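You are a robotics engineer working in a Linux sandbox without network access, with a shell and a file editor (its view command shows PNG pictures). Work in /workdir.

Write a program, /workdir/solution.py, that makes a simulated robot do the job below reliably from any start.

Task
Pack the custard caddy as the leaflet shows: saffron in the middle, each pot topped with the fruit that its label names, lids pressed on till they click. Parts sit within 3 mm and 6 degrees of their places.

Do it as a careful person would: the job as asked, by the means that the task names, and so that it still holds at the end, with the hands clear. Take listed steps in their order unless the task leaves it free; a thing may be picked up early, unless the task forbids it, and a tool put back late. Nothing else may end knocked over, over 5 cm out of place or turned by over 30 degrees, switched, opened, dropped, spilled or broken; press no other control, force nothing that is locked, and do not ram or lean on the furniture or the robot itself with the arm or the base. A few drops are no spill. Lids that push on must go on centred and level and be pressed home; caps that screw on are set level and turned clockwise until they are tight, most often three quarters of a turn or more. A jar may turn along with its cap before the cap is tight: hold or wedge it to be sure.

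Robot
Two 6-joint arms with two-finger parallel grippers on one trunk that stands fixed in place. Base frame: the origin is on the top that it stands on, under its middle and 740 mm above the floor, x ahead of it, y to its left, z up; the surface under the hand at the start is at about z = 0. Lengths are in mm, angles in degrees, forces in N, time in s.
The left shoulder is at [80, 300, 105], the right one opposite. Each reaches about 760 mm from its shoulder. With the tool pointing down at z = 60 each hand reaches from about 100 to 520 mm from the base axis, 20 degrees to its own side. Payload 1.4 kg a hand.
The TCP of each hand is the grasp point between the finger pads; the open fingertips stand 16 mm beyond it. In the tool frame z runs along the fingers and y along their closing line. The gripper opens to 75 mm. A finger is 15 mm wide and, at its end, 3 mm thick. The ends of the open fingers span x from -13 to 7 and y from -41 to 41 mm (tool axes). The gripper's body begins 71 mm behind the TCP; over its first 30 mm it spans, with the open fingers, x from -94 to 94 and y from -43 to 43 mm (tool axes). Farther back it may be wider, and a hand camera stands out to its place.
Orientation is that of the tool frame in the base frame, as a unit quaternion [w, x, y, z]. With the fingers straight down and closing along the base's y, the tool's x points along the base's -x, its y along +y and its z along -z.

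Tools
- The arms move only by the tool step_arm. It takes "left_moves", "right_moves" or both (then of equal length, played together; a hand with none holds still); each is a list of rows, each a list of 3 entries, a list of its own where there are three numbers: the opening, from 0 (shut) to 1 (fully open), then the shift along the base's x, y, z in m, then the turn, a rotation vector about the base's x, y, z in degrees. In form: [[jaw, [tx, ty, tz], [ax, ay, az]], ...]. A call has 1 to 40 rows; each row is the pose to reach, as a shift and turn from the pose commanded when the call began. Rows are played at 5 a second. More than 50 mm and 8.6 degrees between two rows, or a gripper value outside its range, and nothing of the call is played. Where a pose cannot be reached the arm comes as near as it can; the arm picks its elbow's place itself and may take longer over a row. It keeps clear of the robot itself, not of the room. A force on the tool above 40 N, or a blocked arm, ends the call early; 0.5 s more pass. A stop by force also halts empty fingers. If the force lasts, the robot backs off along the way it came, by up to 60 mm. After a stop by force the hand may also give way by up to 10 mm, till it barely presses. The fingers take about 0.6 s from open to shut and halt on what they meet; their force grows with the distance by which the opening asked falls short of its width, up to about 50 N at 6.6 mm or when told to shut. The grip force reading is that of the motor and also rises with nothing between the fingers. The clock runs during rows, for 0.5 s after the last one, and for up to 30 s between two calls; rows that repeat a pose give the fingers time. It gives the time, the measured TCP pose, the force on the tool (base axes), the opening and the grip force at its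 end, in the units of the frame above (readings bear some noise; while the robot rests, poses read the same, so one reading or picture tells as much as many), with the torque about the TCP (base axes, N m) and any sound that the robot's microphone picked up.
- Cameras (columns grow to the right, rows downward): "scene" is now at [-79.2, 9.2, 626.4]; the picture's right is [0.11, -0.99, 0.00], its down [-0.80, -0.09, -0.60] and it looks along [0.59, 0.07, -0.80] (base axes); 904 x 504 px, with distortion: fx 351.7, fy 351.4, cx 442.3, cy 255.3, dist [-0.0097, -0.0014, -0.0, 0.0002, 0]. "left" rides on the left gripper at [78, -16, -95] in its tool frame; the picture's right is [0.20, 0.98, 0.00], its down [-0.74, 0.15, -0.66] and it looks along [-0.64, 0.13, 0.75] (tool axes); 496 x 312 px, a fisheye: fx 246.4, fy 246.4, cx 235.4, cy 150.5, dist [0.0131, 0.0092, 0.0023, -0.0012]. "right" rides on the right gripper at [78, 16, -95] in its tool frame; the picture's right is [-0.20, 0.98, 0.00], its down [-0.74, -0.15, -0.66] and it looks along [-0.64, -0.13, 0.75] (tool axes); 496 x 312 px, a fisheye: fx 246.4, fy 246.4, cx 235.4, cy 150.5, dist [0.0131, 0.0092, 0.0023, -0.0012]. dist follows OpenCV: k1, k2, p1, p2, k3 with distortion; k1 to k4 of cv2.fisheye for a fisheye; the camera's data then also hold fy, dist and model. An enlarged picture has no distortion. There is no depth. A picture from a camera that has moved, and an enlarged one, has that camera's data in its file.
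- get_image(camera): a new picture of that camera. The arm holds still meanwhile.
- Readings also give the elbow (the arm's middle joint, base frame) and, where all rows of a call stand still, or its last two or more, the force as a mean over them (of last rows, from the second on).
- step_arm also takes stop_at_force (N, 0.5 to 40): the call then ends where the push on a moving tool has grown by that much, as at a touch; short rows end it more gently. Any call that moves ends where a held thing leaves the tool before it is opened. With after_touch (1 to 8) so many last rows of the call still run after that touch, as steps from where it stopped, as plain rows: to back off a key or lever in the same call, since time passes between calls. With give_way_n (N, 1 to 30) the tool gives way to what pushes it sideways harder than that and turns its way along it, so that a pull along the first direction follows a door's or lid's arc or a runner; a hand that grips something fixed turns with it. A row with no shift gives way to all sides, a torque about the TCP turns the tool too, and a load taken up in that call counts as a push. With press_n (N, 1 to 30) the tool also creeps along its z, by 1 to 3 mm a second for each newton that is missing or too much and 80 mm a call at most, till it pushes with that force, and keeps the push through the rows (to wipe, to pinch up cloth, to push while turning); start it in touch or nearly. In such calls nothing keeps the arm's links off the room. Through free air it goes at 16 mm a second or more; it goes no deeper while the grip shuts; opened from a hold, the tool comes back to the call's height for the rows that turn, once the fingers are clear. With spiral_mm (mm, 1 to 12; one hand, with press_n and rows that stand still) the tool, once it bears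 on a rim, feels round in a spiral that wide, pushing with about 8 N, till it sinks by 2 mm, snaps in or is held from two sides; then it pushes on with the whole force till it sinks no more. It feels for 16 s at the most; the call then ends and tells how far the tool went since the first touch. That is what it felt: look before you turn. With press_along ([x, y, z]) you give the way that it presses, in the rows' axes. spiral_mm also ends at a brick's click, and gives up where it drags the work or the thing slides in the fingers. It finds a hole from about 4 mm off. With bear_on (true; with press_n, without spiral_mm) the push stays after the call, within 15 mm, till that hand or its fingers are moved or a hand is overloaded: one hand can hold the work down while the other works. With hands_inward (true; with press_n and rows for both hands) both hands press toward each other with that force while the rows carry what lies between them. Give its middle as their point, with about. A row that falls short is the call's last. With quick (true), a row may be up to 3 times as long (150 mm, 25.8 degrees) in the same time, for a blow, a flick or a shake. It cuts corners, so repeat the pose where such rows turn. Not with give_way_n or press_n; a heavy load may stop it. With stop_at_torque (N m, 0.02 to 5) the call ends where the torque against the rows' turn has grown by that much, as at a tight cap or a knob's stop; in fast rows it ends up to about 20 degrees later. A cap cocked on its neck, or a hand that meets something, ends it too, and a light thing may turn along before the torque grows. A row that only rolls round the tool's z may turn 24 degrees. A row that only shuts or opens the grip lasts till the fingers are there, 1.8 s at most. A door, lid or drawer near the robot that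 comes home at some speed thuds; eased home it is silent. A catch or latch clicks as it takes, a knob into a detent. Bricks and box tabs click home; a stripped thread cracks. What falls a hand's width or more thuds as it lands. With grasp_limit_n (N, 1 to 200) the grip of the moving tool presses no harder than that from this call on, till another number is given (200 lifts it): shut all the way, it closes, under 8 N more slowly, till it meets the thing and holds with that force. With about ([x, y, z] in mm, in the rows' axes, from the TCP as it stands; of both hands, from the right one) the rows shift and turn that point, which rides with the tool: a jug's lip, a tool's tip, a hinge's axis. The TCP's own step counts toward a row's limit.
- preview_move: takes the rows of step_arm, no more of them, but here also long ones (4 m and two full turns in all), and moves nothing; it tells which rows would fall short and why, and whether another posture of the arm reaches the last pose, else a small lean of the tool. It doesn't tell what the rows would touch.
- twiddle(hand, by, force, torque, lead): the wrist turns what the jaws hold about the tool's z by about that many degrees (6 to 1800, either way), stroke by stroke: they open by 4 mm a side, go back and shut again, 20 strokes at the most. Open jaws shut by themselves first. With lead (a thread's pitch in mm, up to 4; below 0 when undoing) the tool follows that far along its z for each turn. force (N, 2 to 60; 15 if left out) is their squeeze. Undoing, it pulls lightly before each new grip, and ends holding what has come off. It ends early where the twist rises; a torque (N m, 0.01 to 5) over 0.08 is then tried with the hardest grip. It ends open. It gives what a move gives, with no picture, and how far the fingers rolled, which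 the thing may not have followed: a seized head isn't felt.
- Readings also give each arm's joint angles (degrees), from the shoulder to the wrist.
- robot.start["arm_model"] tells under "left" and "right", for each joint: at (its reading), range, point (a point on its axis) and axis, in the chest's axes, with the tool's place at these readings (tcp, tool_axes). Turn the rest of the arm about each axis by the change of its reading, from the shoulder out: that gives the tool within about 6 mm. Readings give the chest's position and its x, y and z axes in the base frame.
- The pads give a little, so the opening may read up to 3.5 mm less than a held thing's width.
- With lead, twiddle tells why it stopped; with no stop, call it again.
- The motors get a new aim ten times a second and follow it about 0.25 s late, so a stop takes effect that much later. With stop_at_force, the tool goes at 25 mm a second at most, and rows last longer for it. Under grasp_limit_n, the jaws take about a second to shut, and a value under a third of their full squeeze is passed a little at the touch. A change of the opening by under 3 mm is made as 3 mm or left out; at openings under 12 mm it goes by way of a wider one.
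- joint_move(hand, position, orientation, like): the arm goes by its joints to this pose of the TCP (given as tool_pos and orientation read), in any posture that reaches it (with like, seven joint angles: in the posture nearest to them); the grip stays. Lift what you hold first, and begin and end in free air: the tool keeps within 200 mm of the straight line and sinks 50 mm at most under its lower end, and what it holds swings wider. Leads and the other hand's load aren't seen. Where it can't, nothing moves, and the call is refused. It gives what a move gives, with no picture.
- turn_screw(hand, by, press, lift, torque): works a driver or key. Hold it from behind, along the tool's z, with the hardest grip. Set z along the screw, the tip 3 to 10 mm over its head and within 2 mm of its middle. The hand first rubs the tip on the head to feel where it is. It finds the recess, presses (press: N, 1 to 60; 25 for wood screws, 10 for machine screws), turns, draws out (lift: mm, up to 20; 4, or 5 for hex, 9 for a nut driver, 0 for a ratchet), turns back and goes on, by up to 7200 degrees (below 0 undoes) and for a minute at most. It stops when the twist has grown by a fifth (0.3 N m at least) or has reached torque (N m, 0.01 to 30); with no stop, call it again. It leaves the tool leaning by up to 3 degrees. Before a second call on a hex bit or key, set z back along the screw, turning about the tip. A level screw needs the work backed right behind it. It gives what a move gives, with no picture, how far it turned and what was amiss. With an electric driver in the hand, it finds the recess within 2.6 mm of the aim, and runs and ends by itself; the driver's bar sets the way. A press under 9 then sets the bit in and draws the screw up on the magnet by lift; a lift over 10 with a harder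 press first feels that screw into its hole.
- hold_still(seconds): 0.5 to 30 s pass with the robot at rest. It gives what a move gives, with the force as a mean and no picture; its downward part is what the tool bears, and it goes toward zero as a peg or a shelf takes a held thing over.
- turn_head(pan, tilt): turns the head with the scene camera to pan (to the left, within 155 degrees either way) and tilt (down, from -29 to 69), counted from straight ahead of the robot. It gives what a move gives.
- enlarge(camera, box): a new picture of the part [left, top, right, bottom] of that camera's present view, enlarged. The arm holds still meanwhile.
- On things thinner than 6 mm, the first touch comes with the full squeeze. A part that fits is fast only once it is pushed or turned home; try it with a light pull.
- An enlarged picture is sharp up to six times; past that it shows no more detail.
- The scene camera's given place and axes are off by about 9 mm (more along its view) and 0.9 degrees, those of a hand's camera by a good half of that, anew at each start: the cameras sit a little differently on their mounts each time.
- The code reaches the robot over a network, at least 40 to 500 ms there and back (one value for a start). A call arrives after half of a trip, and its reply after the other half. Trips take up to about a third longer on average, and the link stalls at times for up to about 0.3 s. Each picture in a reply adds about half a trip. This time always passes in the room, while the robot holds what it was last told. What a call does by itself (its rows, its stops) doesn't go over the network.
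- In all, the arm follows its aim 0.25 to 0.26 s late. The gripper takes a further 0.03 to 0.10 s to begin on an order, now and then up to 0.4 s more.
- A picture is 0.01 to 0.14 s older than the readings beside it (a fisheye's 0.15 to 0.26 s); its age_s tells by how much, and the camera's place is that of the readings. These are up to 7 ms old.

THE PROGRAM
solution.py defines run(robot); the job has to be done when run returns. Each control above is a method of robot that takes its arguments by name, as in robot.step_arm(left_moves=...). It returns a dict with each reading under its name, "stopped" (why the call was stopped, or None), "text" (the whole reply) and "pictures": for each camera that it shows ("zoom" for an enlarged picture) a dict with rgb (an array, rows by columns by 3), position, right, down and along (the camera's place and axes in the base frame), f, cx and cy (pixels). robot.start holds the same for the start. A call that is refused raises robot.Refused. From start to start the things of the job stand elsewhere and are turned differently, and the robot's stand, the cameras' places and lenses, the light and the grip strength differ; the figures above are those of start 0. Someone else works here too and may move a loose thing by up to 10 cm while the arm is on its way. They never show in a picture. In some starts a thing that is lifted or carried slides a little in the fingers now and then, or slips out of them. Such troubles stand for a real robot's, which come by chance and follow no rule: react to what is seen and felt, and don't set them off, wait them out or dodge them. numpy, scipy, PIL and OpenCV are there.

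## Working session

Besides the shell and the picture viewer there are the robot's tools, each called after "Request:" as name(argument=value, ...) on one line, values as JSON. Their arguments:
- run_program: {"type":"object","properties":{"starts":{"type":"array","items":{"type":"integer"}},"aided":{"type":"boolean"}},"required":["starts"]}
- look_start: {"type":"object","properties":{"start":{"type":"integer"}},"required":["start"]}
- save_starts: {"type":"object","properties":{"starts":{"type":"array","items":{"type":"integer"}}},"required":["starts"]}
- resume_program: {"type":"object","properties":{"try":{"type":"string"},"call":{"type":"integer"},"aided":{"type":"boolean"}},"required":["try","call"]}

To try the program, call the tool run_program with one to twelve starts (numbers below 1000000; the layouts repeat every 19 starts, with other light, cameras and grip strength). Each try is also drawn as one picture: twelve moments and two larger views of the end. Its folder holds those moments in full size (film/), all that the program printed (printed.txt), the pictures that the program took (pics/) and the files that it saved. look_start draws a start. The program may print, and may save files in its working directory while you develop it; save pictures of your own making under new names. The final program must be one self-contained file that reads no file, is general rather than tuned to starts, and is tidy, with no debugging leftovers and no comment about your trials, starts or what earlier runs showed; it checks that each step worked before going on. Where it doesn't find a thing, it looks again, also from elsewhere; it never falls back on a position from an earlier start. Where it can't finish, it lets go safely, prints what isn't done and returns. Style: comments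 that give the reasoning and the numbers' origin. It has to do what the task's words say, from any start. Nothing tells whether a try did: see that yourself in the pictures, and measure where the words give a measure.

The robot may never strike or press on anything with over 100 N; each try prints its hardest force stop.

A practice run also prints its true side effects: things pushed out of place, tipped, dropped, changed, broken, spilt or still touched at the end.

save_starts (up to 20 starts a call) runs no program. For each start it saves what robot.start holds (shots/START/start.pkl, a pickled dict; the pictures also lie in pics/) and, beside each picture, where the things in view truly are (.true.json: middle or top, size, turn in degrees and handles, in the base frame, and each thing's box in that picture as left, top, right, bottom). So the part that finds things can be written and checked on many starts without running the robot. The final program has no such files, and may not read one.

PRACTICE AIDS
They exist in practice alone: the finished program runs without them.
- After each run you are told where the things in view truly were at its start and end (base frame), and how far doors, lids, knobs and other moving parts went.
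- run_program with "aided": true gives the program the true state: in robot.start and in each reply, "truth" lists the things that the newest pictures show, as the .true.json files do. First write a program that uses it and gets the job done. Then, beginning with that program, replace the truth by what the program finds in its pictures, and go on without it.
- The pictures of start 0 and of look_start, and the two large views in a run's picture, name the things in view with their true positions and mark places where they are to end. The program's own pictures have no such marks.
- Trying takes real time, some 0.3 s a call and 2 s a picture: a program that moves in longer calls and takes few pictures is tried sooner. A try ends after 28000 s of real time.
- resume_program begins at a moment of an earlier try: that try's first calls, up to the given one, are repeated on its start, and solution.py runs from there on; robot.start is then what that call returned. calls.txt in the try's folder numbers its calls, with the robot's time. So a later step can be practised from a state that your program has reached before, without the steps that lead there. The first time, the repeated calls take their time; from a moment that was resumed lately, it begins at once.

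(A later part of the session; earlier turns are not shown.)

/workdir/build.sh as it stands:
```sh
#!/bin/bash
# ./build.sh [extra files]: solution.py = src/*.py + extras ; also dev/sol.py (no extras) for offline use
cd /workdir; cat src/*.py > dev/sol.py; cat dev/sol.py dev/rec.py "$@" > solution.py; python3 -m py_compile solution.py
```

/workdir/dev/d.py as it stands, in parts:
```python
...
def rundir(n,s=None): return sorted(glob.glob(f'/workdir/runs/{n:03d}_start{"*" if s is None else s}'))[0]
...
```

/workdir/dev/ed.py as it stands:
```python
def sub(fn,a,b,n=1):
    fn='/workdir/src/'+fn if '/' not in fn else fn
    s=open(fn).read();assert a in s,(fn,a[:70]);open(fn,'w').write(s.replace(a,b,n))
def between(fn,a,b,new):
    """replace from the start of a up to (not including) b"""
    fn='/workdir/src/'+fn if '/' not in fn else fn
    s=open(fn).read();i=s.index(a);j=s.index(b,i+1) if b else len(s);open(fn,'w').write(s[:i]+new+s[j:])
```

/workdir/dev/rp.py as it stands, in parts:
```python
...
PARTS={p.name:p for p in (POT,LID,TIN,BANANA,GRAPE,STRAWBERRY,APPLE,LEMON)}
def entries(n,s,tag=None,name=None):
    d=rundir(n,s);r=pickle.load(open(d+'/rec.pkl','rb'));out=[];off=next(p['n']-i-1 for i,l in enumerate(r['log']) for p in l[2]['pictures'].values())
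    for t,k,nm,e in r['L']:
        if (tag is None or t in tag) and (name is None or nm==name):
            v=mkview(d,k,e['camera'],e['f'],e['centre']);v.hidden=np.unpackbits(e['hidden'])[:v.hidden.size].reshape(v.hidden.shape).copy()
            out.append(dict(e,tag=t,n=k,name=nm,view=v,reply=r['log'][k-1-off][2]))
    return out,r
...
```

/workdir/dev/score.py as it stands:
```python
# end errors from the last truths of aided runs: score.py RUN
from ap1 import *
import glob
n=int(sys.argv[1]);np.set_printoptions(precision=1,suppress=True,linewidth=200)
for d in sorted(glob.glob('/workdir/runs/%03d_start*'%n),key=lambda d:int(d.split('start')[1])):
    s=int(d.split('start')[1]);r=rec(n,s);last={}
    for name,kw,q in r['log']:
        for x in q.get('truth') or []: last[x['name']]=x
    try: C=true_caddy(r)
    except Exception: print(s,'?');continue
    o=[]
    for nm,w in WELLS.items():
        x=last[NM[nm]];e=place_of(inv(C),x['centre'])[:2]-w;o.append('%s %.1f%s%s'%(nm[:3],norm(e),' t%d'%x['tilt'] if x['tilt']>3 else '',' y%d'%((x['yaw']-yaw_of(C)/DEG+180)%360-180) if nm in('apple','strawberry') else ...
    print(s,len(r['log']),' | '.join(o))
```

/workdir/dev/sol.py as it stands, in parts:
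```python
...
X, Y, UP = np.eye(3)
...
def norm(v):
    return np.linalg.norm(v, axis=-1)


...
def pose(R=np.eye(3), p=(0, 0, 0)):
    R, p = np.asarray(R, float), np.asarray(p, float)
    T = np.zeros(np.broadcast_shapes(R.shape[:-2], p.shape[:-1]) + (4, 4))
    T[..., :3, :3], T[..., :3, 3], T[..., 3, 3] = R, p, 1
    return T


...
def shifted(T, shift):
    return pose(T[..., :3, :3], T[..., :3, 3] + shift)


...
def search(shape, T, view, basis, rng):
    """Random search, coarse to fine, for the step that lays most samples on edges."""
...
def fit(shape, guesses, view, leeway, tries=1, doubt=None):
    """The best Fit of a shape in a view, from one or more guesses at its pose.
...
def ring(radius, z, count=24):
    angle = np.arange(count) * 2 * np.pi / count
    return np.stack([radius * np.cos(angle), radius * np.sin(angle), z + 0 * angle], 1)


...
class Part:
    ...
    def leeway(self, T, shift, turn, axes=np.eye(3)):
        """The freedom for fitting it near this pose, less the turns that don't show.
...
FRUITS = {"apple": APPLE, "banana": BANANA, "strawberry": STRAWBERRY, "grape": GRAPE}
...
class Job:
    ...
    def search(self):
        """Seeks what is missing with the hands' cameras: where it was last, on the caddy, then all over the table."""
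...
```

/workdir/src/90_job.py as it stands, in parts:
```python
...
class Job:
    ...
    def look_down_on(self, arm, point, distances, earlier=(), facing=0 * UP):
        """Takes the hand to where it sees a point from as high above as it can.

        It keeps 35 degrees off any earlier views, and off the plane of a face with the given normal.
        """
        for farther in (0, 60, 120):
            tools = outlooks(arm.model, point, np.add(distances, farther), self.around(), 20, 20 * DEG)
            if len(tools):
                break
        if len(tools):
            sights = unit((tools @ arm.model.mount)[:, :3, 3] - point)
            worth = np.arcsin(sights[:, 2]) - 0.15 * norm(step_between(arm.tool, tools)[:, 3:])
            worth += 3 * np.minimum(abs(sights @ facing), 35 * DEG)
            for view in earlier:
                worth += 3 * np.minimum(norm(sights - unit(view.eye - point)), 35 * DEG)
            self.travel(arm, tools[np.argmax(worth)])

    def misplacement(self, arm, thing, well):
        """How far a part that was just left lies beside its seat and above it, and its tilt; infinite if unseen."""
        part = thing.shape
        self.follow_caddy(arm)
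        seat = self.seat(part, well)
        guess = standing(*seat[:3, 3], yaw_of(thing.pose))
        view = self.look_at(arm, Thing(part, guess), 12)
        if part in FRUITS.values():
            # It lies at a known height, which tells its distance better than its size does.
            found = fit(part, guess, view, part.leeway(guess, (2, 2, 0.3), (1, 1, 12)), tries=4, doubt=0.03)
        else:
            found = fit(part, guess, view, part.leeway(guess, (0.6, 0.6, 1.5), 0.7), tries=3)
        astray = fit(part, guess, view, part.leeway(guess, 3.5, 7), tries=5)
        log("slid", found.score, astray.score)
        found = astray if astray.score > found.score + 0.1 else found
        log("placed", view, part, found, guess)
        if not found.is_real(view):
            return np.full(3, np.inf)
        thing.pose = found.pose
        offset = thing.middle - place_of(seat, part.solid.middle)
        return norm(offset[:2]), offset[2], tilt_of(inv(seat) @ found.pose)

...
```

View /workdir/tmp/m0.png

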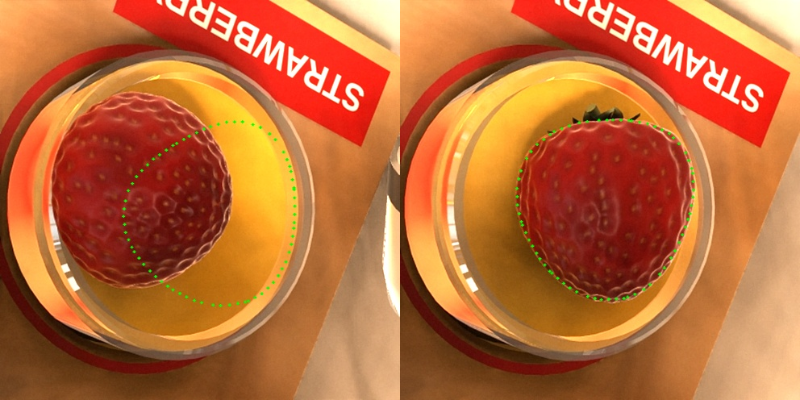

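```bash
cd /workdir; grep -n "outlooks" src/*.py | head; grep -n "def outlooks" -A22 src/*.py; grep -n "def ring" -A8 src/*.py; grep -n "def merit" -A12 src/*.py; grep -n "def likeness" -A22 src/*.py
```

```text
src/60_room.py:97:def outlooks(model, point, distances, things, room, upward=0.0):
src/90_job.py:201:            tools = outlooks(arm.model, self.caddy.middle, [240, 320], self.around(), 39)
src/90_job.py:519:            tools = outlooks(arm.model, point, np.add(distances, farther), self.around(), 20, 20 * DEG)
src/60_room.py:97:def outlooks(model, point, distances, things, room, upward=0.0):
src/60_room.py-98-    """Tool poses with `room` around the hand, from which its camera sees a point.
src/60_room.py-99-
src/60_room.py-100-    The point lies straight ahead, or `upward` by that angle in the picture, away from the fingers.
src/60_room.py-101-    """
src/60_room.py-102-    azimuth = np.arctan2(*(point - model.foot[:3, 3])[1::-1])
src/60_room.py-103-    heading, lean, roll, distance = grid(np.arange(-90, 91, 22.5) * DEG + azimuth, np.arange(-30, 41, 14) * DEG,
src/60_room.py-104-                                         np.array([-24, 0, 24]) * DEG, distances)
src/60_room.py-105-    tools = pose(tool_axes(heading, lean) @ rot_about(X, roll))
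src/60_room.py-106-    sights = tools @ model.mount @ pose(rot_about(X, upward))
src/60_room.py-107-    tools[:, :3, 3] = point - distance[:, None] * sights[:, :3, 2] - sights[:, :3, 3]
src/60_room.py-108-    tools, points = tools[model.slack(tools) > 2 * DEG], hand_points(FULL_OPENING, model.mount)
src/60_room.py-109-    return tools[(own_room(model, tools, points) > 10) & (clearance(tools, points, things) > room)]
src/35_solids.py:7:def ring(radius, z, count=24):
src/35_solids.py-8-    angle = np.arange(count) * 2 * np.pi / count
src/35_solids.py-9-    return np.stack([radius * np.cos(angle), radius * np.sin(angle), z + 0 * angle], 1)
src/35_solids.py-10-
src/35_solids.py-11-
src/35_solids.py-12-def turned(*profile, count=48):
src/35_solids.py-13-    """Points on a body of revolution, from (radius, z) pairs."""
src/35_solids.py-14-    return np.vstack([ring(radius, z, count) for radius, z in profile])
src/35_solids.py-15-
src/70_survey.py:223:def merit(view, part, found):
src/70_survey.py-224-    return found.score * np.sqrt(found.shown) * likeness(view, part, found.pose)
src/70_survey.py-225-
src/70_survey.py-226-
src/70_survey.py-227-def hunt(part, view, place, radius, supports, count):
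src/70_survey.py-228-    """Fits of a part that may have fallen any way round near a place, the best first.
src/70_survey.py-229-
src/70_survey.py-230-    The caddy is as colourful as the parts, so nothing there stands out. Instead random poses are
src/70_survey.py-231-    lowered onto the supports, and the tenth of them whose hues agree best is fitted.
src/70_survey.py-232-    """
src/70_survey.py-233-    rng = np.random.default_rng(0)
src/70_survey.py-234-    spread, lean, share = rng.random((3, 10 * count))
src/70_survey.py-235-    outward, leaning = rot_about(UP, 360 * DEG * rng.random((2, 10 * count))) @ X
src/70_survey.py:156:def likeness(view, part, T):
src/70_survey.py-157-    """How well the hues of the faces that show agree with the picture, from 0 to 1."""
src/70_survey.py-158-    hull, faces = part.hull, part.hull.fair_sample
src/70_survey.py-159-    sight = unit(place_of(inv(T), view.eye)[..., None, :] - hull.centres[faces])
src/70_survey.py-160-    facing = np.maximum(np.sum(sight * hull.planes[faces, :3], -1), 0)
src/70_survey.py-161-    points = place_of(T, 0.85 * hull.centres[faces] + 0.15 * part.solid.middle)
src/70_survey.py-162-    seen = view.sample(view.against_table, points)[..., 1:]
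src/70_survey.py-163-    if part is LID:
src/70_survey.py-164-        # The clear dome makes the caddy pale and the table a little blue.
src/70_survey.py-165-        agreement = np.where(view.sample(view.screened, points), np.exp(-0.5 * (norm(seen) / 0.2) ** 2),
src/70_survey.py-166-                             np.clip(0.5 - seen.sum(-1) / 0.1, 0, 1))
src/70_survey.py-167-    else:
src/70_survey.py-168-        # The light makes a hue paler or deeper, that of the shiny tin most of all.
src/70_survey.py-169-        hue, gloss = hull.colours[faces, 1:], 2.0 if part is TIN else 1.4
src/70_survey.py-170-        depth = np.clip(np.sum(seen * unit(hue), -1), norm(hue) / gloss, norm(hue) * gloss)
src/70_survey.py-171-        agreement = np.exp(-0.5 * (norm(seen - depth[..., None] * unit(hue)) / part.hue_spread) ** 2)
src/70_survey.py-172-    weights = facing * view.shows(points)
src/70_survey.py-173-    return np.sum(weights * agreement, -1) / np.maximum(weights.sum(-1), 0.5 * facing.sum(-1))
src/70_survey.py-174-
src/70_survey.py-175-
src/70_survey.py-176-def find_large(part, count, view, evidence, supports):
src/70_survey.py-177-    """Pots or lids: fitted at the peaks of a map, each hiding what it explains from the next.
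src/70_survey.py-178-
```

```bash
cd /workdir/dev; cat > mp1.py <<'E'
from rp import *
import glob,re
runs=[(int(d.split('/')[-1][:3]),int(d.split('start')[1])) for n in sys.argv[2:] for d in sorted(glob.glob('/workdir/runs/%03d_start*'%int(n)))]
for n,s in runs[int(sys.argv[1])::2]:
    es,r=entries(n,s,('placed',))
    tr={int(l.split()[0]):l for l in open(rundir(n,s)+'/trace.txt') if ' placed ' in l}
    for e in es:
        part=PARTS[e['name']]
        if part not in FRUITS.values(): continue
        v=e['view'];v.plain=False;guess=e['guess']
        t0=time.time()
        found=fit(part,guess,v,part.leeway(guess,(2,2,0.3),(1,1,12)),tries=4,doubt=0.03)
        old=fit(part,guess,v,part.leeway(guess,3.5,7),tries=5)
        G=shifted(guess,np.vstack([0*UP,ring(7,2,6)]))
        new=fit(part,G,v,lambda T:part.leeway(T,3.5,12),tries=1)
        m=pose(p=part.solid.middle)
        d=lambda f:norm((f.pose@m-guess@m)[:2,3])
        l=tr.get(e['n'],'');loc=re.search(r'local \[(.*?)\]',l);tt=re.search(r'TRUE tilt (\d+)',l)
        tru=norm(abs(np.array(loc.group(1).split(),float)[:2])-50) if loc else -1
        print(n,s,e['n'],e['name'],'true %.1f t%s | found %.2f %.1f old %.2f %.1f new %.2f %.1f'%(tru,tt and tt.group(1),found.score,d(found),old.score,d(old),new.score,d(new)),'OLD' if old.score>found.score+.1 else '','NEW' if new.score>found.score+.1 else '','%.1fs'%(time.time()-t0),flush=True)
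E
(timeout 560 python3 mp1.py 0 68 67 > ../tmp/mp0.txt 2>&1 & timeout 560 python3 mp1.py 1 68 67 > ../tmp/mp1.txt 2>&1; wait); cat ../tmp/mp0.txt ../tmp/mp1.txt | wc -l; cat ../tmp/mp0.txt ../tmp/mp1.txt | awk '/OLD|NEW/ || $6>4 || $10<0.55'
```

```text
293
68 320 640 strawberry true 11.5 t53 | found 0.50 2.3 old 0.50 6.6 new 0.72 12.4  NEW 0.5s
68 322 563 grape true 0.5 t136 | found 0.42 1.7 old 0.42 1.6 new 0.48 1.0   0.4s
68 322 668 grape true 0.5 t136 | found 0.52 1.6 old 0.42 2.5 new 0.87 1.0  NEW 0.4s
68 326 1029 grape true 0.6 t74 | found 0.61 0.7 old 0.59 0.7 new 0.76 0.7  NEW 0.2s
68 326 1066 grape true 0.6 t74 | found 0.59 1.1 old 0.55 0.8 new 0.73 0.6  NEW 0.2s
67 308 268 banana true 0.4 t0 | found 0.54 0.6 old 0.60 0.7 new 0.60 2.5   0.2s
68 321 384 apple true 1.1 t15 | found 0.72 5.3 old 0.83 1.5 new 0.86 1.4 OLD NEW 0.5s
68 321 388 apple true 1.1 t15 | found 0.55 1.5 old 0.82 0.6 new 0.82 0.7 OLD NEW 0.5s
68 321 423 apple true 1.5 t17 | found 0.66 3.6 old 0.88 1.3 new 0.96 1.4 OLD NEW 0.5s
68 321 427 apple true 1.5 t17 | found 0.53 1.9 old 0.79 0.6 new 0.80 0.6 OLD NEW 0.5s
68 321 497 apple true 4.6 t0 | found 0.80 4.1 old 0.80 3.5 new 0.80 3.5   0.5s
68 323 816 grape true 2.1 t0 | found 0.40 1.9 old 0.43 2.2 new 0.73 1.2  NEW 0.4s
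68 323 864 grape true 2.1 t0 | found 0.40 1.8 old 0.44 2.4 new 0.73 1.2  NEW 0.4s
68 323 911 grape true 2.1 t0 | found 0.43 1.4 old 0.39 2.4 new 0.73 1.1  NEW 0.4s
68 323 1056 grape true 2.1 t0 | found 0.43 1.7 old 0.45 1.9 new 0.56 1.3  NEW 0.4s
68 323 1071 grape true 2.1 t0 | found 0.47 2.0 old 0.41 2.4 new 0.56 1.1   0.4s
68 325 724 grape true 1.6 t138 | found 0.53 2.6 old 0.51 2.2 new 0.56 2.6   0.2s
68 325 771 grape true 1.6 t138 | found 0.45 3.0 old 0.49 3.5 new 0.54 2.7   0.2s
68 325 799 grape true 1.6 t138 | found 0.50 2.0 old 0.50 2.1 new 0.58 2.9   0.2s
68 328 459 grape true 0.6 t0 | found 0.75 2.0 old 0.82 0.7 new 0.89 1.7  NEW 0.2s
68 328 515 apple true 0.4 t17 | found 0.58 3.4 old 0.86 0.7 new 0.88 0.7 OLD NEW 0.3s
68 328 519 apple true 0.4 t17 | found 0.63 2.3 old 0.97 1.0 new 0.97 0.9 OLD NEW 0.3s
67 303 295 apple true 1.5 t17 | found 0.58 3.4 old 0.90 0.7 new 0.90 0.7 OLD NEW 0.3s
67 303 299 apple true 1.5 t17 | found 0.51 5.1 old 0.85 0.6 new 0.85 0.4 OLD NEW 0.3s
```

```bash
cd /workdir; cat > dev/e_g.py <<'E'
from ed import *
sub('90_job.py','''tries=4, doubt=0.03)
        else:
            found = fit(part, guess, view, part.leeway(guess, (0.6, 0.6, 1.5), 0.7), tries=3)
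        astray = fit(part, guess, view, part.leeway(guess, 3.5, 7), tries=5)
''','''tries=4, doubt=0.03)
            # One that has rolled to the pot's wall would pass for a poorly lit one in the middle unless sought there.
            guesses = shifted(guess, np.vstack([0 * UP, ring(7, 2, 6)]))
            astray = fit(part, guesses, view, lambda T: part.leeway(T, 3.5, 12))
        else:
            found = fit(part, guess, view, part.leeway(guess, (0.6, 0.6, 1.5), 0.7), tries=3)
            astray = fit(part, guess, view, part.leeway(guess, 3.5, 7), tries=5)
''')
sub('90_job.py','''        It keeps 35 degrees off any earlier views, and off the plane of a face with the given normal.
''','''        It keeps 35 degrees off any earlier views, and off the plane of a face with the given normal.
        Where there is no room at these distances, it looks from farther away.
''')
E
cd dev; python3 e_g.py; cd ..; awk 'length > 120' src/*.py; ./build.sh dev/trace.py
```

```text
(no output)
```

Request:
run_program(starts=[330,331,332,333,334,335,336,337,338,339], aided=true)

```text
start 330: the program ran to its end; ended at 777 s after 498 calls; force stops 0; side effects: none; picture: runs/069_start330/film.png
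truly, at the start (base frame, mm): custard caddy middle [317.0, 50.0, 15.0], turned -90.0 degrees; saffron tin middle [211.0, 299.0, 30.0], turned 140.0 degrees; custard pot middle [362.0, 453.0, 37.0], turned -159.0 degrees; custard pot middle [280.0, 331.0, 37.0], turned 90.0 degrees; custard pot middle [471.0, 351.0, 32.0], turned -100.0 degrees; custard pot middle [372.0, 362.0, 37.0], turned 7.0 degrees; ripe strawberry middle [140.0, -117.0, 14.0], turned -11.0 degrees; seedless grape middle [279.0, -403.0, 11.0], turned -22.0 degrees; apple piece middle [367.0, -116.0, 21.0], turned -113.0 degrees; banana slice middle [169.0, 134.0, 8.0], turned -58.0 degrees; dome lid middle [267.0, -269.0, 32.0], turned 90.0 degrees; dome lid middle [362.0, -370.0, 27.0], turned 149.0 degrees; dome lid middle [367.0, -211.0, 32.0], turned 87.0 degrees; dome lid middle [467.0, -281.0, 22.0], turned -19.0 degrees; lemon wedge middle [329.0, 242.0, 20.0], turned 175.0 degrees; pot board middle [330.0, 335.0, 5.0], turned -90.0 degrees
truly, at the end (base frame, mm): custard caddy middle [318.0, 50.0, 15.0], turned -90.0 degrees; saffron tin middle [319.0, 50.0, 31.0], turned 65.0 degrees; custard pot middle [370.0, 100.0, 38.0], turned -24.0 degrees; custard pot middle [269.0, 0.0, 38.0], turned 65.0 degrees; custard pot middle [270.0, 101.0, 38.0], turned -140.0 degrees; custard pot middle [369.0, 0.0, 38.0], turned 12.0 degrees; ripe strawberry middle [270.0, 99.0, 69.0], turned -91.0 degrees; seedless grape middle [271.0, 0.0, 66.0], turned 44.0 degrees; apple piece middle [372.0, 101.0, 66.0], turned -90.0 degrees; banana slice middle [371.0, 0.0, 63.0], turned 22.0 degrees; dome lid middle [369.0, 0.0, 79.0], turned 75.0 degrees; dome lid middle [370.0, 100.0, 79.0], turned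 -68.0 degrees; dome lid middle [270.0, 101.0, 79.0], turned 88.0 degrees; dome lid middle [269.0, 0.0, 80.0], turned 50.0 degrees; pot board middle [330.0, 335.0, 5.0], turned -90.0 degrees; lemon wedge middle [329.0, 242.0, 20.0], turned 175.0 degrees
Starting afresh: the lid isn't where it was.
The caddy is packed.
calls 498 real 724 cpu 111

start 331: the program ran to its end; ended at 791 s after 510 calls; force stops 0; side effects: none; picture: runs/069_start331/film.png
truly, at the start (base frame, mm): custard caddy middle [363.0, -29.0, 15.0], turned 1.0 degrees; saffron tin middle [509.0, 297.0, 20.0], turned -161.0 degrees; custard pot middle [447.0, 157.0, 37.0], turned 18.0 degrees; custard pot middle [318.0, 254.0, 37.0], turned 87.0 degrees; custard pot middle [286.0, 382.0, 37.0], turned -11.0 degrees; custard pot middle [418.0, 249.0, 37.0], turned 87.0 degrees; ripe strawberry middle [288.0, -235.0, 24.0], turned 90.0 degrees; seedless grape middle [500.0, -413.0, 11.0], turned 84.0 degrees; apple piece middle [413.0, -386.0, 21.0], turned -88.0 degrees; banana slice middle [234.0, 219.0, 13.0], turned -95.0 degrees; dome lid middle [318.0, -321.0, 32.0], turned 90.0 degrees; dome lid middle [287.0, -420.0, 32.0], turned 175.0 degrees; dome lid middle [395.0, -315.0, 32.0], turned 7.0 degrees; dome lid middle [202.0, -189.0, 22.0], turned -160.0 degrees; pot board middle [368.0, 256.0, 5.0], turned -93.0 degrees; lid board middle [368.0, -325.0, 5.0], turned -90.0 degrees
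truly, at the end (base frame, mm): custard caddy middle [363.0, -29.0, 15.0], turned 1.0 degrees; saffron tin middle [363.0, -27.0, 31.0], turned 151.0 degrees; custard pot middle [412.0, 24.0, 38.0], turned 24.0 degrees; custard pot middle [314.0, -77.0, 38.0], turned 79.0 degrees; custard pot middle [312.0, 23.0, 38.0], turned -19.0 degrees; custard pot middle [414.0, -77.0, 38.0], turned 88.0 degrees; ripe strawberry middle [313.0, -78.0, 69.0], turned 2.0 degrees; seedless grape middle [413.0, -76.0, 66.0], turned 112.0 degrees; apple piece middle [313.0, 23.0, 66.0], turned 1.0 degrees; banana slice middle [412.0, 24.0, 63.0], turned -14.0 degrees; dome lid middle [312.0, 23.0, 79.0], turned 117.0 degrees; dome lid middle [412.0, 24.0, 79.0], turned -137.0 degrees; dome lid middle [414.0, -77.0, 79.0], turned -6.0 degrees; dome lid middle [314.0, -77.0, 79.0], turned 138.0 degrees; lid board middle [368.0, -325.0, 5.0], turned -90.0 degrees; pot board middle [368.0, 256.0, 5.0], turned -93.0 degrees
The caddy is packed.
calls 510 real 708 cpu 108

start 332: the program ran to its end; ended at 762 s after 481 calls; force stops 0; side effects: none; picture: runs/069_start332/film.png
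truly, at the start (base frame, mm): custard caddy middle [339.0, 13.0, 15.0], turned -90.0 degrees; saffron tin middle [512.0, 404.0, 24.0], turned 45.0 degrees; custard pot middle [299.0, 411.0, 37.0], turned -40.0 degrees; custard pot middle [316.0, 276.0, 37.0], turned 83.0 degrees; custard pot middle [220.0, 318.0, 27.0], turned -143.0 degrees; custard pot middle [415.0, 264.0, 37.0], turned 83.0 degrees; ripe strawberry middle [288.0, -185.0, 24.0], turned 90.0 degrees; seedless grape middle [520.0, -265.0, 11.0], turned -58.0 degrees; apple piece middle [238.0, -250.0, 17.0], turned 59.0 degrees; banana slice middle [288.0, -133.0, 13.0], turned 29.0 degrees; dome lid middle [318.0, -271.0, 32.0], turned 90.0 degrees; dome lid middle [369.0, -451.0, 22.0], turned -117.0 degrees; dome lid middle [424.0, -232.0, 32.0], turned -3.0 degrees; dome lid middle [468.0, -384.0, 32.0], turned -151.0 degrees; pot board middle [366.0, 274.0, 5.0], turned -97.0 degrees; lid board middle [368.0, -275.0, 5.0], turned -90.0 degrees
truly, at the end (base frame, mm): custard caddy middle [339.0, 13.0, 15.0], turned -90.0 degrees; saffron tin middle [341.0, 12.0, 31.0], turned -33.0 degrees; custard pot middle [391.0, 63.0, 38.0], turned -45.0 degrees; custard pot middle [391.0, -37.0, 38.0], turned 82.0 degrees; custard pot middle [291.0, 62.0, 38.0], turned -144.0 degrees; custard pot middle [291.0, -38.0, 38.0], turned 73.0 degrees; ripe strawberry middle [292.0, 62.0, 69.0], turned -90.0 degrees; seedless grape middle [291.0, -38.0, 66.0], turned 16.0 degrees; apple piece middle [391.0, 64.0, 66.0], turned -90.0 degrees; banana slice middle [392.0, -37.0, 63.0], turned -24.0 degrees; dome lid middle [291.0, 63.0, 80.0], turned 99.0 degrees; dome lid middle [291.0, -38.0, 79.0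], turned -112.0 degrees; dome lid middle [391.0, -37.0, 79.0], turned -24.0 degrees; dome lid middle [391.0, 63.0, 79.0], turned -57.0 degrees; lid board middle [368.0, -275.0, 5.0], turned -90.0 degrees; pot board middle [366.0, 274.0, 5.0], turned -97.0 degrees
The caddy is packed.
calls 481 real 675 cpu 93

start 333: the program ran to its end; ended at 840 s after 508 calls; force stops 0; side effects: none; picture: runs/069_start333/film.png
truly, at the start (base frame, mm): custard caddy middle [334.0, 102.0, 15.0], turned -89.0 degrees; saffron tin middle [271.0, 307.0, 30.0], turned -114.0 degrees; custard pot middle [220.0, 404.0, 27.0], turned -126.0 degrees; custard pot middle [319.0, 380.0, 37.0], turned 85.0 degrees; custard pot middle [415.0, 527.0, 32.0], turned -121.0 degrees; custard pot middle [426.0, 399.0, 37.0], turned 22.0 degrees; ripe strawberry middle [191.0, -17.0, 14.0], turned -44.0 degrees; seedless grape middle [387.0, -65.0, 11.0], turned -41.0 degrees; apple piece middle [247.0, -123.0, 16.0], turned 59.0 degrees; banana slice middle [243.0, 513.0, 8.0], turned -12.0 degrees; dome lid middle [329.0, -184.0, 32.0], turned 84.0 degrees; dome lid middle [287.0, -366.0, 26.0], turned 55.0 degrees; dome lid middle [422.0, -270.0, 32.0], turned -55.0 degrees; dome lid middle [434.0, -384.0, 22.0], turned -138.0 degrees; lemon wedge middle [361.0, 287.0, 20.0], turned 170.0 degrees; pot board middle [369.0, 379.0, 5.0], turned -95.0 degrees
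truly, at the end (base frame, mm): custard caddy middle [335.0, 102.0, 15.0], turned -89.0 degrees; saffron tin middle [336.0, 102.0, 31.0], turned -98.0 degrees; custard pot middle [387.0, 153.0, 38.0], turned -110.0 degrees; custard pot middle [388.0, 52.0, 38.0], turned -151.0 degrees; custard pot middle [286.0, 152.0, 38.0], turned 131.0 degrees; custard pot middle [288.0, 52.0, 38.0], turned 158.0 degrees; ripe strawberry middle [285.0, 152.0, 69.0], turned -90.0 degrees; seedless grape middle [287.0, 51.0, 66.0], turned -63.0 degrees; apple piece middle [386.0, 153.0, 66.0], turned -88.0 degrees; banana slice middle [387.0, 53.0, 63.0], turned -32.0 degrees; dome lid middle [388.0, 52.0, 79.0], turned 76.0 degrees; dome lid middle [387.0, 153.0, 80.0], turned -158.0 degrees; dome lid middle [286.0, 152.0, 79.0], turned -49.0 degrees; dome lid middle [288.0, 52.0, 79.0], turned -123.0 degrees; lemon wedge middle [361.0, 287.0, 20.0], turned 170.0 degrees; pot board middle [369.0, 379.0, 5.0], turned -95.0 degrees
Starting afresh: the pot isn't where it was.
The caddy is packed.
calls 508 real 736 cpu 116

start 334: the program ran to its end; ended at 861 s after 537 calls; force stops 0; side effects: none; picture: runs/069_start334/film.png
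truly, at the start (base frame, mm): custard caddy middle [367.0, 0.0, 15.0], turned -90.0 degrees; saffron tin middle [458.0, 384.0, 30.0], turned -99.0 degrees; custard pot middle [535.0, 261.0, 27.0], turned 66.0 degrees; custard pot middle [312.0, 290.0, 37.0], turned -174.0 degrees; custard pot middle [227.0, 160.0, 32.0], turned -63.0 degrees; custard pot middle [418.0, 271.0, 37.0], turned 90.0 degrees; ripe strawberry middle [225.0, -89.0, 14.0], turned 18.0 degrees; seedless grape middle [468.0, -125.0, 11.0], turned 169.0 degrees; apple piece middle [431.0, -427.0, 11.0], turned 94.0 degrees; banana slice middle [218.0, 271.0, 8.0], turned 165.0 degrees; dome lid middle [318.0, -271.0, 32.0], turned 90.0 degrees; dome lid middle [517.0, -346.0, 26.0], turned -54.0 degrees; dome lid middle [395.0, -314.0, 32.0], turned 81.0 degrees; dome lid middle [238.0, -424.0, 26.0], turned 61.0 degrees; pot board middle [368.0, 275.0, 5.0], turned -90.0 degrees; lid board middle [368.0, -275.0, 5.0], turned -90.0 degrees
truly, at the end (base frame, mm): custard caddy middle [368.0, 0.0, 15.0], turned -90.0 degrees; saffron tin middle [370.0, -1.0, 31.0], turned 176.0 degrees; custard pot middle [319.0, 50.0, 38.0], turned 16.0 degrees; custard pot middle [420.0, 51.0, 38.0], turned 31.0 degrees; custard pot middle [419.0, -50.0, 38.0], turned -107.0 degrees; custard pot middle [320.0, -50.0, 38.0], turned 35.0 degrees; ripe strawberry middle [321.0, 50.0, 69.0], turned 33.0 degrees; seedless grape middle [320.0, -49.0, 66.0], turned 117.0 degrees; apple piece middle [420.0, 49.0, 66.0], turned -90.0 degrees; banana slice middle [420.0, -51.0, 63.0], turned 76.0 degrees; dome lid middle [320.0, -50.0, 79.0], turned 75.0 degrees; dome lid middle [420.0, 51.0, 80.0], turned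 -9.0 degrees; dome lid middle [319.0, 50.0, 79.0], turned -164.0 degrees; dome lid middle [419.0, -50.0, 79.0], turned -74.0 degrees; lid board middle [368.0, -275.0, 5.0], turned -90.0 degrees; pot board middle [368.0, 275.0, 5.0], turned -90.0 degrees
The caddy is packed.
calls 537 real 760 cpu 110

start 335: the program ran to its end; ended at 878 s after 494 calls; force stops 0; side effects: none; picture: runs/069_start335/film.png
truly, at the start (base frame, mm): custard caddy middle [337.0, 98.0, 15.0], turned -103.0 degrees; saffron tin middle [473.0, 261.0, 30.0], turned -128.0 degrees; custard pot middle [307.0, 522.0, 33.0], turned -45.0 degrees; custard pot middle [318.0, 371.0, 37.0], turned 90.0 degrees; custard pot middle [226.0, 388.0, 32.0], turned -6.0 degrees; custard pot middle [420.0, 390.0, 37.0], turned -13.0 degrees; ripe strawberry middle [210.0, -131.0, 14.0], turned 102.0 degrees; seedless grape middle [367.0, -87.0, 21.0], turned 163.0 degrees; apple piece middle [416.0, -273.0, 21.0], turned 21.0 degrees; banana slice middle [214.0, 320.0, 8.0], turned 124.0 degrees; dome lid middle [340.0, -189.0, 32.0], turned -61.0 degrees; dome lid middle [342.0, -320.0, 29.0], turned 130.0 degrees; dome lid middle [422.0, -170.0, 32.0], turned 93.0 degrees; dome lid middle [509.0, -248.0, 29.0], turned 157.0 degrees; lemon wedge middle [368.0, 283.0, 20.0], turned 175.0 degrees; pot board middle [368.0, 375.0, 5.0], turned -90.0 degrees
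truly, at the end (base frame, mm): custard caddy middle [337.0, 98.0, 15.0], turned -103.0 degrees; saffron tin middle [340.0, 98.0, 31.0], turned -163.0 degrees; custard pot middle [302.0, 158.0, 38.0], turned -143.0 degrees; custard pot middle [377.0, 39.0, 38.0], turned 87.0 degrees; custard pot middle [400.0, 135.0, 38.0], turned 92.0 degrees; custard pot middle [279.0, 61.0, 38.0], turned -127.0 degrees; ripe strawberry middle [303.0, 158.0, 69.0], turned -104.0 degrees; seedless grape middle [279.0, 59.0, 66.0], turned -143.0 degrees; apple piece middle [400.0, 137.0, 66.0], turned -103.0 degrees; banana slice middle [379.0, 39.0, 63.0], turned 22.0 degrees; dome lid middle [377.0, 39.0, 79.0], turned -70.0 degrees; dome lid middle [302.0, 158.0, 79.0], turned -109.0 degrees; dome lid middle [279.0, 61.0, 79.0], turned 106.0 degrees; dome lid middle [400.0, 135.0, 79.0], turned -155.0 degrees; pot board middle [368.0, 375.0, 5.0], turned -90.0 degrees; lemon wedge middle [368.0, 282.0, 20.0], turned 175.0 degrees
The caddy is packed.
calls 494 real 736 cpu 92

start 336: the program ran to its end; ended at 774 s after 469 calls; force stops 0; side effects: none; picture: runs/069_start336/film.png
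truly, at the start (base frame, mm): custard caddy middle [334.0, 35.0, 15.0], turned -96.0 degrees; saffron tin middle [219.0, 225.0, 18.0], turned -82.0 degrees; custard pot middle [323.0, 462.0, 27.0], turned 44.0 degrees; custard pot middle [318.0, 298.0, 37.0], turned 95.0 degrees; custard pot middle [223.0, 332.0, 32.0], turned -24.0 degrees; custard pot middle [400.0, 302.0, 37.0], turned 118.0 degrees; ripe strawberry middle [205.0, -207.0, 14.0], turned -137.0 degrees; seedless grape middle [479.0, -129.0, 11.0], turned 33.0 degrees; apple piece middle [192.0, -135.0, 11.0], turned 126.0 degrees; banana slice middle [449.0, 371.0, 18.0], turned 93.0 degrees; dome lid middle [318.0, -271.0, 32.0], turned 90.0 degrees; dome lid middle [325.0, -437.0, 22.0], turned 93.0 degrees; dome lid middle [418.0, -271.0, 32.0], turned 90.0 degrees; dome lid middle [479.0, -420.0, 27.0], turned 173.0 degrees; pot board middle [368.0, 305.0, 5.0], turned -85.0 degrees; lid board middle [368.0, -275.0, 5.0], turned -90.0 degrees
truly, at the end (base frame, mm): custard caddy middle [334.0, 35.0, 15.0], turned -96.0 degrees; saffron tin middle [337.0, 34.0, 31.0], turned -90.0 degrees; custard pot middle [281.0, -10.0, 38.0], turned 8.0 degrees; custard pot middle [392.0, 79.0, 38.0], turned 95.0 degrees; custard pot middle [292.0, 90.0, 38.0], turned -124.0 degrees; custard pot middle [380.0, -21.0, 38.0], turned 92.0 degrees; ripe strawberry middle [292.0, 89.0, 69.0], turned -101.0 degrees; seedless grape middle [281.0, -11.0, 66.0], turned 23.0 degrees; apple piece middle [394.0, 80.0, 66.0], turned -95.0 degrees; banana slice middle [381.0, -22.0, 63.0], turned 32.0 degrees; dome lid middle [293.0, 90.0, 80.0], turned 107.0 degrees; dome lid middle [282.0, -10.0, 80.0],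 turned 70.0 degrees; dome lid middle [381.0, -21.0, 80.0], turned 69.0 degrees; dome lid middle [392.0, 80.0, 80.0], turned -79.0 degrees; lid board middle [368.0, -275.0, 5.0], turned -90.0 degrees; pot board middle [368.0, 305.0, 5.0], turned -85.0 degrees
The caddy is packed.
calls 469 real 655 cpu 82

start 337: the program ran to its end; ended at 784 s after 481 calls; force stops 0; side effects: none; picture: runs/069_start337/film.png
truly, at the start (base frame, mm): custard caddy middle [346.0, 10.0, 15.0], turned -72.0 degrees; saffron tin middle [370.0, 455.0, 20.0], turned 173.0 degrees; custard pot middle [274.0, 222.0, 37.0], turned 91.0 degrees; custard pot middle [318.0, 303.0, 37.0], turned 90.0 degrees; custard pot middle [526.0, 277.0, 27.0], turned -12.0 degrees; custard pot middle [418.0, 303.0, 37.0], turned 90.0 degrees; ripe strawberry middle [202.0, -156.0, 14.0], turned -143.0 degrees; seedless grape middle [401.0, -371.0, 21.0], turned -175.0 degrees; apple piece middle [512.0, -365.0, 11.0], turned -176.0 degrees; banana slice middle [460.0, 158.0, 14.0], turned 176.0 degrees; dome lid middle [325.0, -278.0, 32.0], turned -76.0 degrees; dome lid middle [521.0, -270.0, 22.0], turned -143.0 degrees; dome lid middle [412.0, -279.0, 32.0], turned 84.0 degrees; dome lid middle [372.0, -452.0, 22.0], turned 40.0 degrees; pot board middle [368.0, 307.0, 5.0], turned -90.0 degrees; lid board middle [363.0, -271.0, 5.0], turned -91.0 degrees
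truly, at the end (base frame, mm): custard caddy middle [346.0, 10.0, 15.0], turned -72.0 degrees; saffron tin middle [349.0, 10.0, 31.0], turned 140.0 degrees; custard pot middle [316.0, -52.0, 38.0], turned 83.0 degrees; custard pot middle [381.0, 73.0, 38.0], turned 108.0 degrees; custard pot middle [286.0, 43.0, 38.0], turned -19.0 degrees; custard pot middle [411.0, -22.0, 38.0], turned 63.0 degrees; ripe strawberry middle [286.0, 43.0, 69.0], turned -73.0 degrees; seedless grape middle [315.0, -54.0, 66.0], turned -129.0 degrees; apple piece middle [381.0, 73.0, 66.0], turned -72.0 degrees; banana slice middle [412.0, -22.0, 63.0], turned 149.0 degrees; dome lid middle [286.0, 43.0, 80.0], turned -63.0 degrees; dome lid middle [316.0, -52.0, 79.0], turned -146.0 degrees; dome lid middle [411.0, -21.0, 80.0], turned 67.0 degrees; dome lid middle [381.0, 73.0, 79.0], turned 138.0 degrees; pot board middle [368.0, 307.0, 5.0], turned -90.0 degrees; lid board middle [363.0, -271.0, 5.0], turned -91.0 degrees
The caddy is packed.
calls 481 real 669 cpu 91

start 338: the program ran to its end; ended at 911 s after 552 calls; force stops 0; side effects: none; picture: runs/069_start338/film.png
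truly, at the start (base frame, mm): custard caddy middle [335.0, -2.0, 15.0], turned -98.0 degrees; saffron tin middle [224.0, 179.0, 20.0], turned 83.0 degrees; custard pot middle [276.0, 440.0, 27.0], turned -172.0 degrees; custard pot middle [318.0, 271.0, 37.0], turned 90.0 degrees; custard pot middle [506.0, 282.0, 32.0], turned -33.0 degrees; custard pot middle [399.0, 268.0, 37.0], turned 116.0 degrees; ripe strawberry middle [210.0, -202.0, 14.0], turned 138.0 degrees; seedless grape middle [451.0, -350.0, 21.0], turned -53.0 degrees; apple piece middle [502.0, -389.0, 15.0], turned -103.0 degrees; banana slice middle [261.0, 272.0, 18.0], turned 102.0 degrees; dome lid middle [328.0, -249.0, 32.0], turned -87.0 degrees; dome lid middle [383.0, -414.0, 30.0], turned -5.0 degrees; dome lid middle [418.0, -271.0, 32.0], turned 90.0 degrees; dome lid middle [525.0, -293.0, 22.0], turned 17.0 degrees; pot board middle [368.0, 275.0, 5.0], turned -90.0 degrees; lid board middle [368.0, -275.0, 5.0], turned -90.0 degrees
truly, at the end (base frame, mm): custard caddy middle [335.0, -2.0, 15.0], turned -98.0 degrees; saffron tin middle [337.0, -2.0, 31.0], turned 141.0 degrees; custard pot middle [379.0, -59.0, 38.0], turned 80.0 degrees; custard pot middle [280.0, -45.0, 38.0], turned 23.0 degrees; custard pot middle [294.0, 54.0, 38.0], turned -54.0 degrees; custard pot middle [394.0, 41.0, 38.0], turned 118.0 degrees; ripe strawberry middle [295.0, 54.0, 69.0], turned -99.0 degrees; seedless grape middle [279.0, -45.0, 66.0], turned 11.0 degrees; apple piece middle [394.0, 41.0, 66.0], turned -98.0 degrees; banana slice middle [381.0, -59.0, 63.0], turned 28.0 degrees; dome lid middle [294.0, 55.0, 80.0], turned -74.0 degrees; dome lid middle [394.0, 41.0, 80.0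], turned 112.0 degrees; dome lid middle [379.0, -59.0, 79.0], turned 68.0 degrees; dome lid middle [280.0, -45.0, 79.0], turned 85.0 degrees; pot board middle [368.0, 275.0, 5.0], turned -90.0 degrees; lid board middle [368.0, -275.0, 5.0], turned -90.0 degrees
Starting afresh: the pot isn't where it was.
The caddy is packed.
calls 552 real 797 cpu 127

start 339: the program ran to its end; ended at 1045 s after 552 calls; force stops 0; side effects: none; picture: runs/069_start339/film.png
truly, at the start (base frame, mm): custard caddy middle [314.0, -109.0, 15.0], turned 177.0 degrees; saffron tin middle [454.0, 66.0, 30.0], turned -88.0 degrees; custard pot middle [414.0, 321.0, 27.0], turned 153.0 degrees; custard pot middle [320.0, 148.0, 37.0], turned 92.0 degrees; custard pot middle [512.0, 186.0, 32.0], turned 150.0 degrees; custard pot middle [417.0, 199.0, 37.0], turned 166.0 degrees; ripe strawberry middle [288.0, -285.0, 24.0], turned 90.0 degrees; seedless grape middle [218.0, -378.0, 11.0], turned -25.0 degrees; apple piece middle [235.0, -320.0, 16.0], turned -92.0 degrees; banana slice middle [235.0, 258.0, 14.0], turned 75.0 degrees; dome lid middle [318.0, -371.0, 32.0], turned 90.0 degrees; dome lid middle [354.0, -551.0, 22.0], turned -101.0 degrees; dome lid middle [418.0, -371.0, 32.0], turned 90.0 degrees; dome lid middle [354.0, -444.0, 32.0], turned -179.0 degrees; lid board middle [368.0, -375.0, 5.0], turned -90.0 degrees; pot board middle [370.0, 154.0, 5.0], turned -88.0 degrees
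truly, at the end (base frame, mm): custard caddy middle [314.0, -109.0, 15.0], turned 177.0 degrees; saffron tin middle [314.0, -113.0, 31.0], turned -145.0 degrees; custard pot middle [366.0, -65.0, 38.0], turned 146.0 degrees; custard pot middle [360.0, -165.0, 38.0], turned 85.0 degrees; custard pot middle [267.0, -59.0, 38.0], turned 108.0 degrees; custard pot middle [261.0, -158.0, 38.0], turned 89.0 degrees; ripe strawberry middle [367.0, -66.0, 69.0], turned 179.0 degrees; seedless grape middle [268.0, -59.0, 66.0], turned 49.0 degrees; apple piece middle [361.0, -163.0, 66.0], turned 176.0 degrees; banana slice middle [262.0, -160.0, 63.0], turned -51.0 degrees; dome lid middle [360.0, -165.0, 80.0], turned 177.0 degrees; dome lid middle [261.0, -158.0, 79.0], turned 50.0 degrees; dome lid middle [267.0, -59.0, 79.0], turned 157.0 degrees; dome lid middle [366.0, -65.0, 79.0], turned 157.0 degrees; lid board middle [368.0, -375.0, 5.0], turned -90.0 degrees; pot board middle [370.0, 154.0, 5.0], turned -88.0 degrees
Starting afresh: the lid isn't where it was.
The caddy is packed.
calls 552 real 871 cpu 154
```

```bash
cd /workdir/dev; python3 score.py 69; grep -n "strawberry" ../runs/069_start334/trace.txt | cut -c1-230
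```

```text
330 498 app 2.4 y0 | ban 1.8 | str 1.6 y0 | gra 1.9
331 510 app 0.7 y0 | ban 0.4 | str 0.9 y1 | gra 0.6
332 481 app 1.2 y0 | ban 0.8 | str 1.2 y0 | gra 0.5
333 508 app 0.7 y1 | ban 0.7 | str 1.7 y0 | gra 1.0
334 537 app 1.3 y0 | ban 1.2 | str 1.5 y122 | gra 1.0
335 494 app 1.6 y0 | ban 2.3 | str 0.8 y0 | gra 1.9
336 469 app 2.5 y1 | ban 1.4 | str 0.9 y-4 | gra 1.4
337 481 app 0.4 y0 | ban 0.7 | str 0.3 y0 | gra 2.1
338 552 app 0.9 y0 | ban 1.7 | str 0.7 y0 | gra 1.4
339 552 app 2.0 y0 | ban 2.0 | str 1.0 y2 | gra 1.2
80:171 plan pot strawberry cost 4.7 left final (True, True, 0) lean 15 at [548. 261.  27.]
137:282 plan strawberry strawberry cost 6.5 left final (True, False, 0) lean 15 at [238. -89.  15.]
138:284 inspect strawberry sc 0.80 sh 1.00 d [-3.  -0.6 -0.2] [0.  0.  0.1] tilt 0
139:287 inspect strawberry sc 0.77 sh 1.00 d [ 2.6 -2.1  0. ] [  -0.    -0.  -129.5] tilt 0
140:289 inspect strawberry sc 0.77 sh 1.00 d [0.4 0.7 0.6] [ 0.   0.  -2.2] tilt 0
141:292 inspect strawberry sc 0.77 sh 1.00 d [ 1.   0.7 -1.1] [ 0.   0.  -4.2] tilt 0
144:295 in hand strawberry sc 0.85 sh 0.70 d [ 1.3 -0.7  0.2] [-0.   0.1 12.2] tilt 0 (0.70 0.85)
145:297 in hand strawberry sc 0.81 sh 0.70 d [-0.  -0.  -0.1] [ 0.  -0.   0.8] tilt 0 (0.81 0.82)
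147:300 in hand strawberry sc 0.73 sh 0.71 d [ 0.   0.1 -0.1] [ 0.  -0.   1.4] tilt 0 (0.73 0.74)
152:306 placed strawberry sc 0.79 sh 1.00 d [-1.2  0.3 -0. ] [ 0.   0.  -2.8] tilt 0 (0.79 0.77) TRUE tilt 0 z [55.0, 84.0] local [-52.  -53.5  69. ] yaw 121 seen [-50.3 -51.3  69.6] yaw -3
154:310 placed strawberry sc 0.80 sh 1.00 d [-2.6  1.2  0. ] [ 0.   0.  -1.2] tilt 0 (0.80 0.80) TRUE tilt 0 z [55.0, 84.0] local [-52.  -53.5  69. ] yaw 121 seen [-51.2 -52.8  69.6] yaw -4
155:310 plan strawberry strawberry cost 8.9 left final (True, False, 2) lean 0 at [329.  51.  69.]
156:312 inspect strawberry sc 0.80 sh 1.00 d [ 0.1 -0.   0. ] [0.  0.  0.3] tilt 0
157:315 inspect strawberry sc 0.75 sh 1.00 d [ 0.1 -1.4 -0. ] [ 0.   0.  -0.4] tilt 0
159:318 inspect strawberry sc 0.71 sh 1.00 d [-0.4  1.5  0. ] [-0.   0.   0.3] tilt 0
160:327 inspect strawberry sc 0.75 sh 0.86 d [0.  1.5 0.1] [-0.   0.   2.7] tilt 0
163:330 in hand strawberry sc 0.82 sh 0.60 d [ 1.3 -0.   0.1] [-0.   0.   0.2] tilt 0 (0.82 0.80)
164:332 in hand strawberry sc 0.84 sh 0.60 d [1.3 0.1 0.3] [ 0.  -0.   0.2] tilt 1 (0.84 0.85)
166:335 in hand strawberry sc 0.78 sh 0.59 d [1.3 0.1 0.3] [-0.   0.  -0.7] tilt 1 (0.78 0.77)
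173:349 placed strawberry sc 0.79 sh 1.00 d [ 1.2 -0.9 -0. ] [0.  0.  2.9] tilt 0 (0.79 0.78) TRUE tilt 0 z [55.0, 84.0] local [-50.  -49.5  69. ] yaw 123 seen [-49.  -49.   69.6] yaw 3
175:353 placed strawberry sc 0.74 sh 1.00 d [ 1.2 -1.7 -0. ] [ 0.   0.  -3.6] tilt 0 (0.74 0.75) TRUE tilt 0 z [55.0, 84.0] local [-50.  -49.5  69. ] yaw 123 seen [-48.2 -48.9  69.7] yaw -1
232:465 plan lid strawberry cost 4.7 right final (True, True, 0) lean 15 at [ 407. -314.   31.]
```

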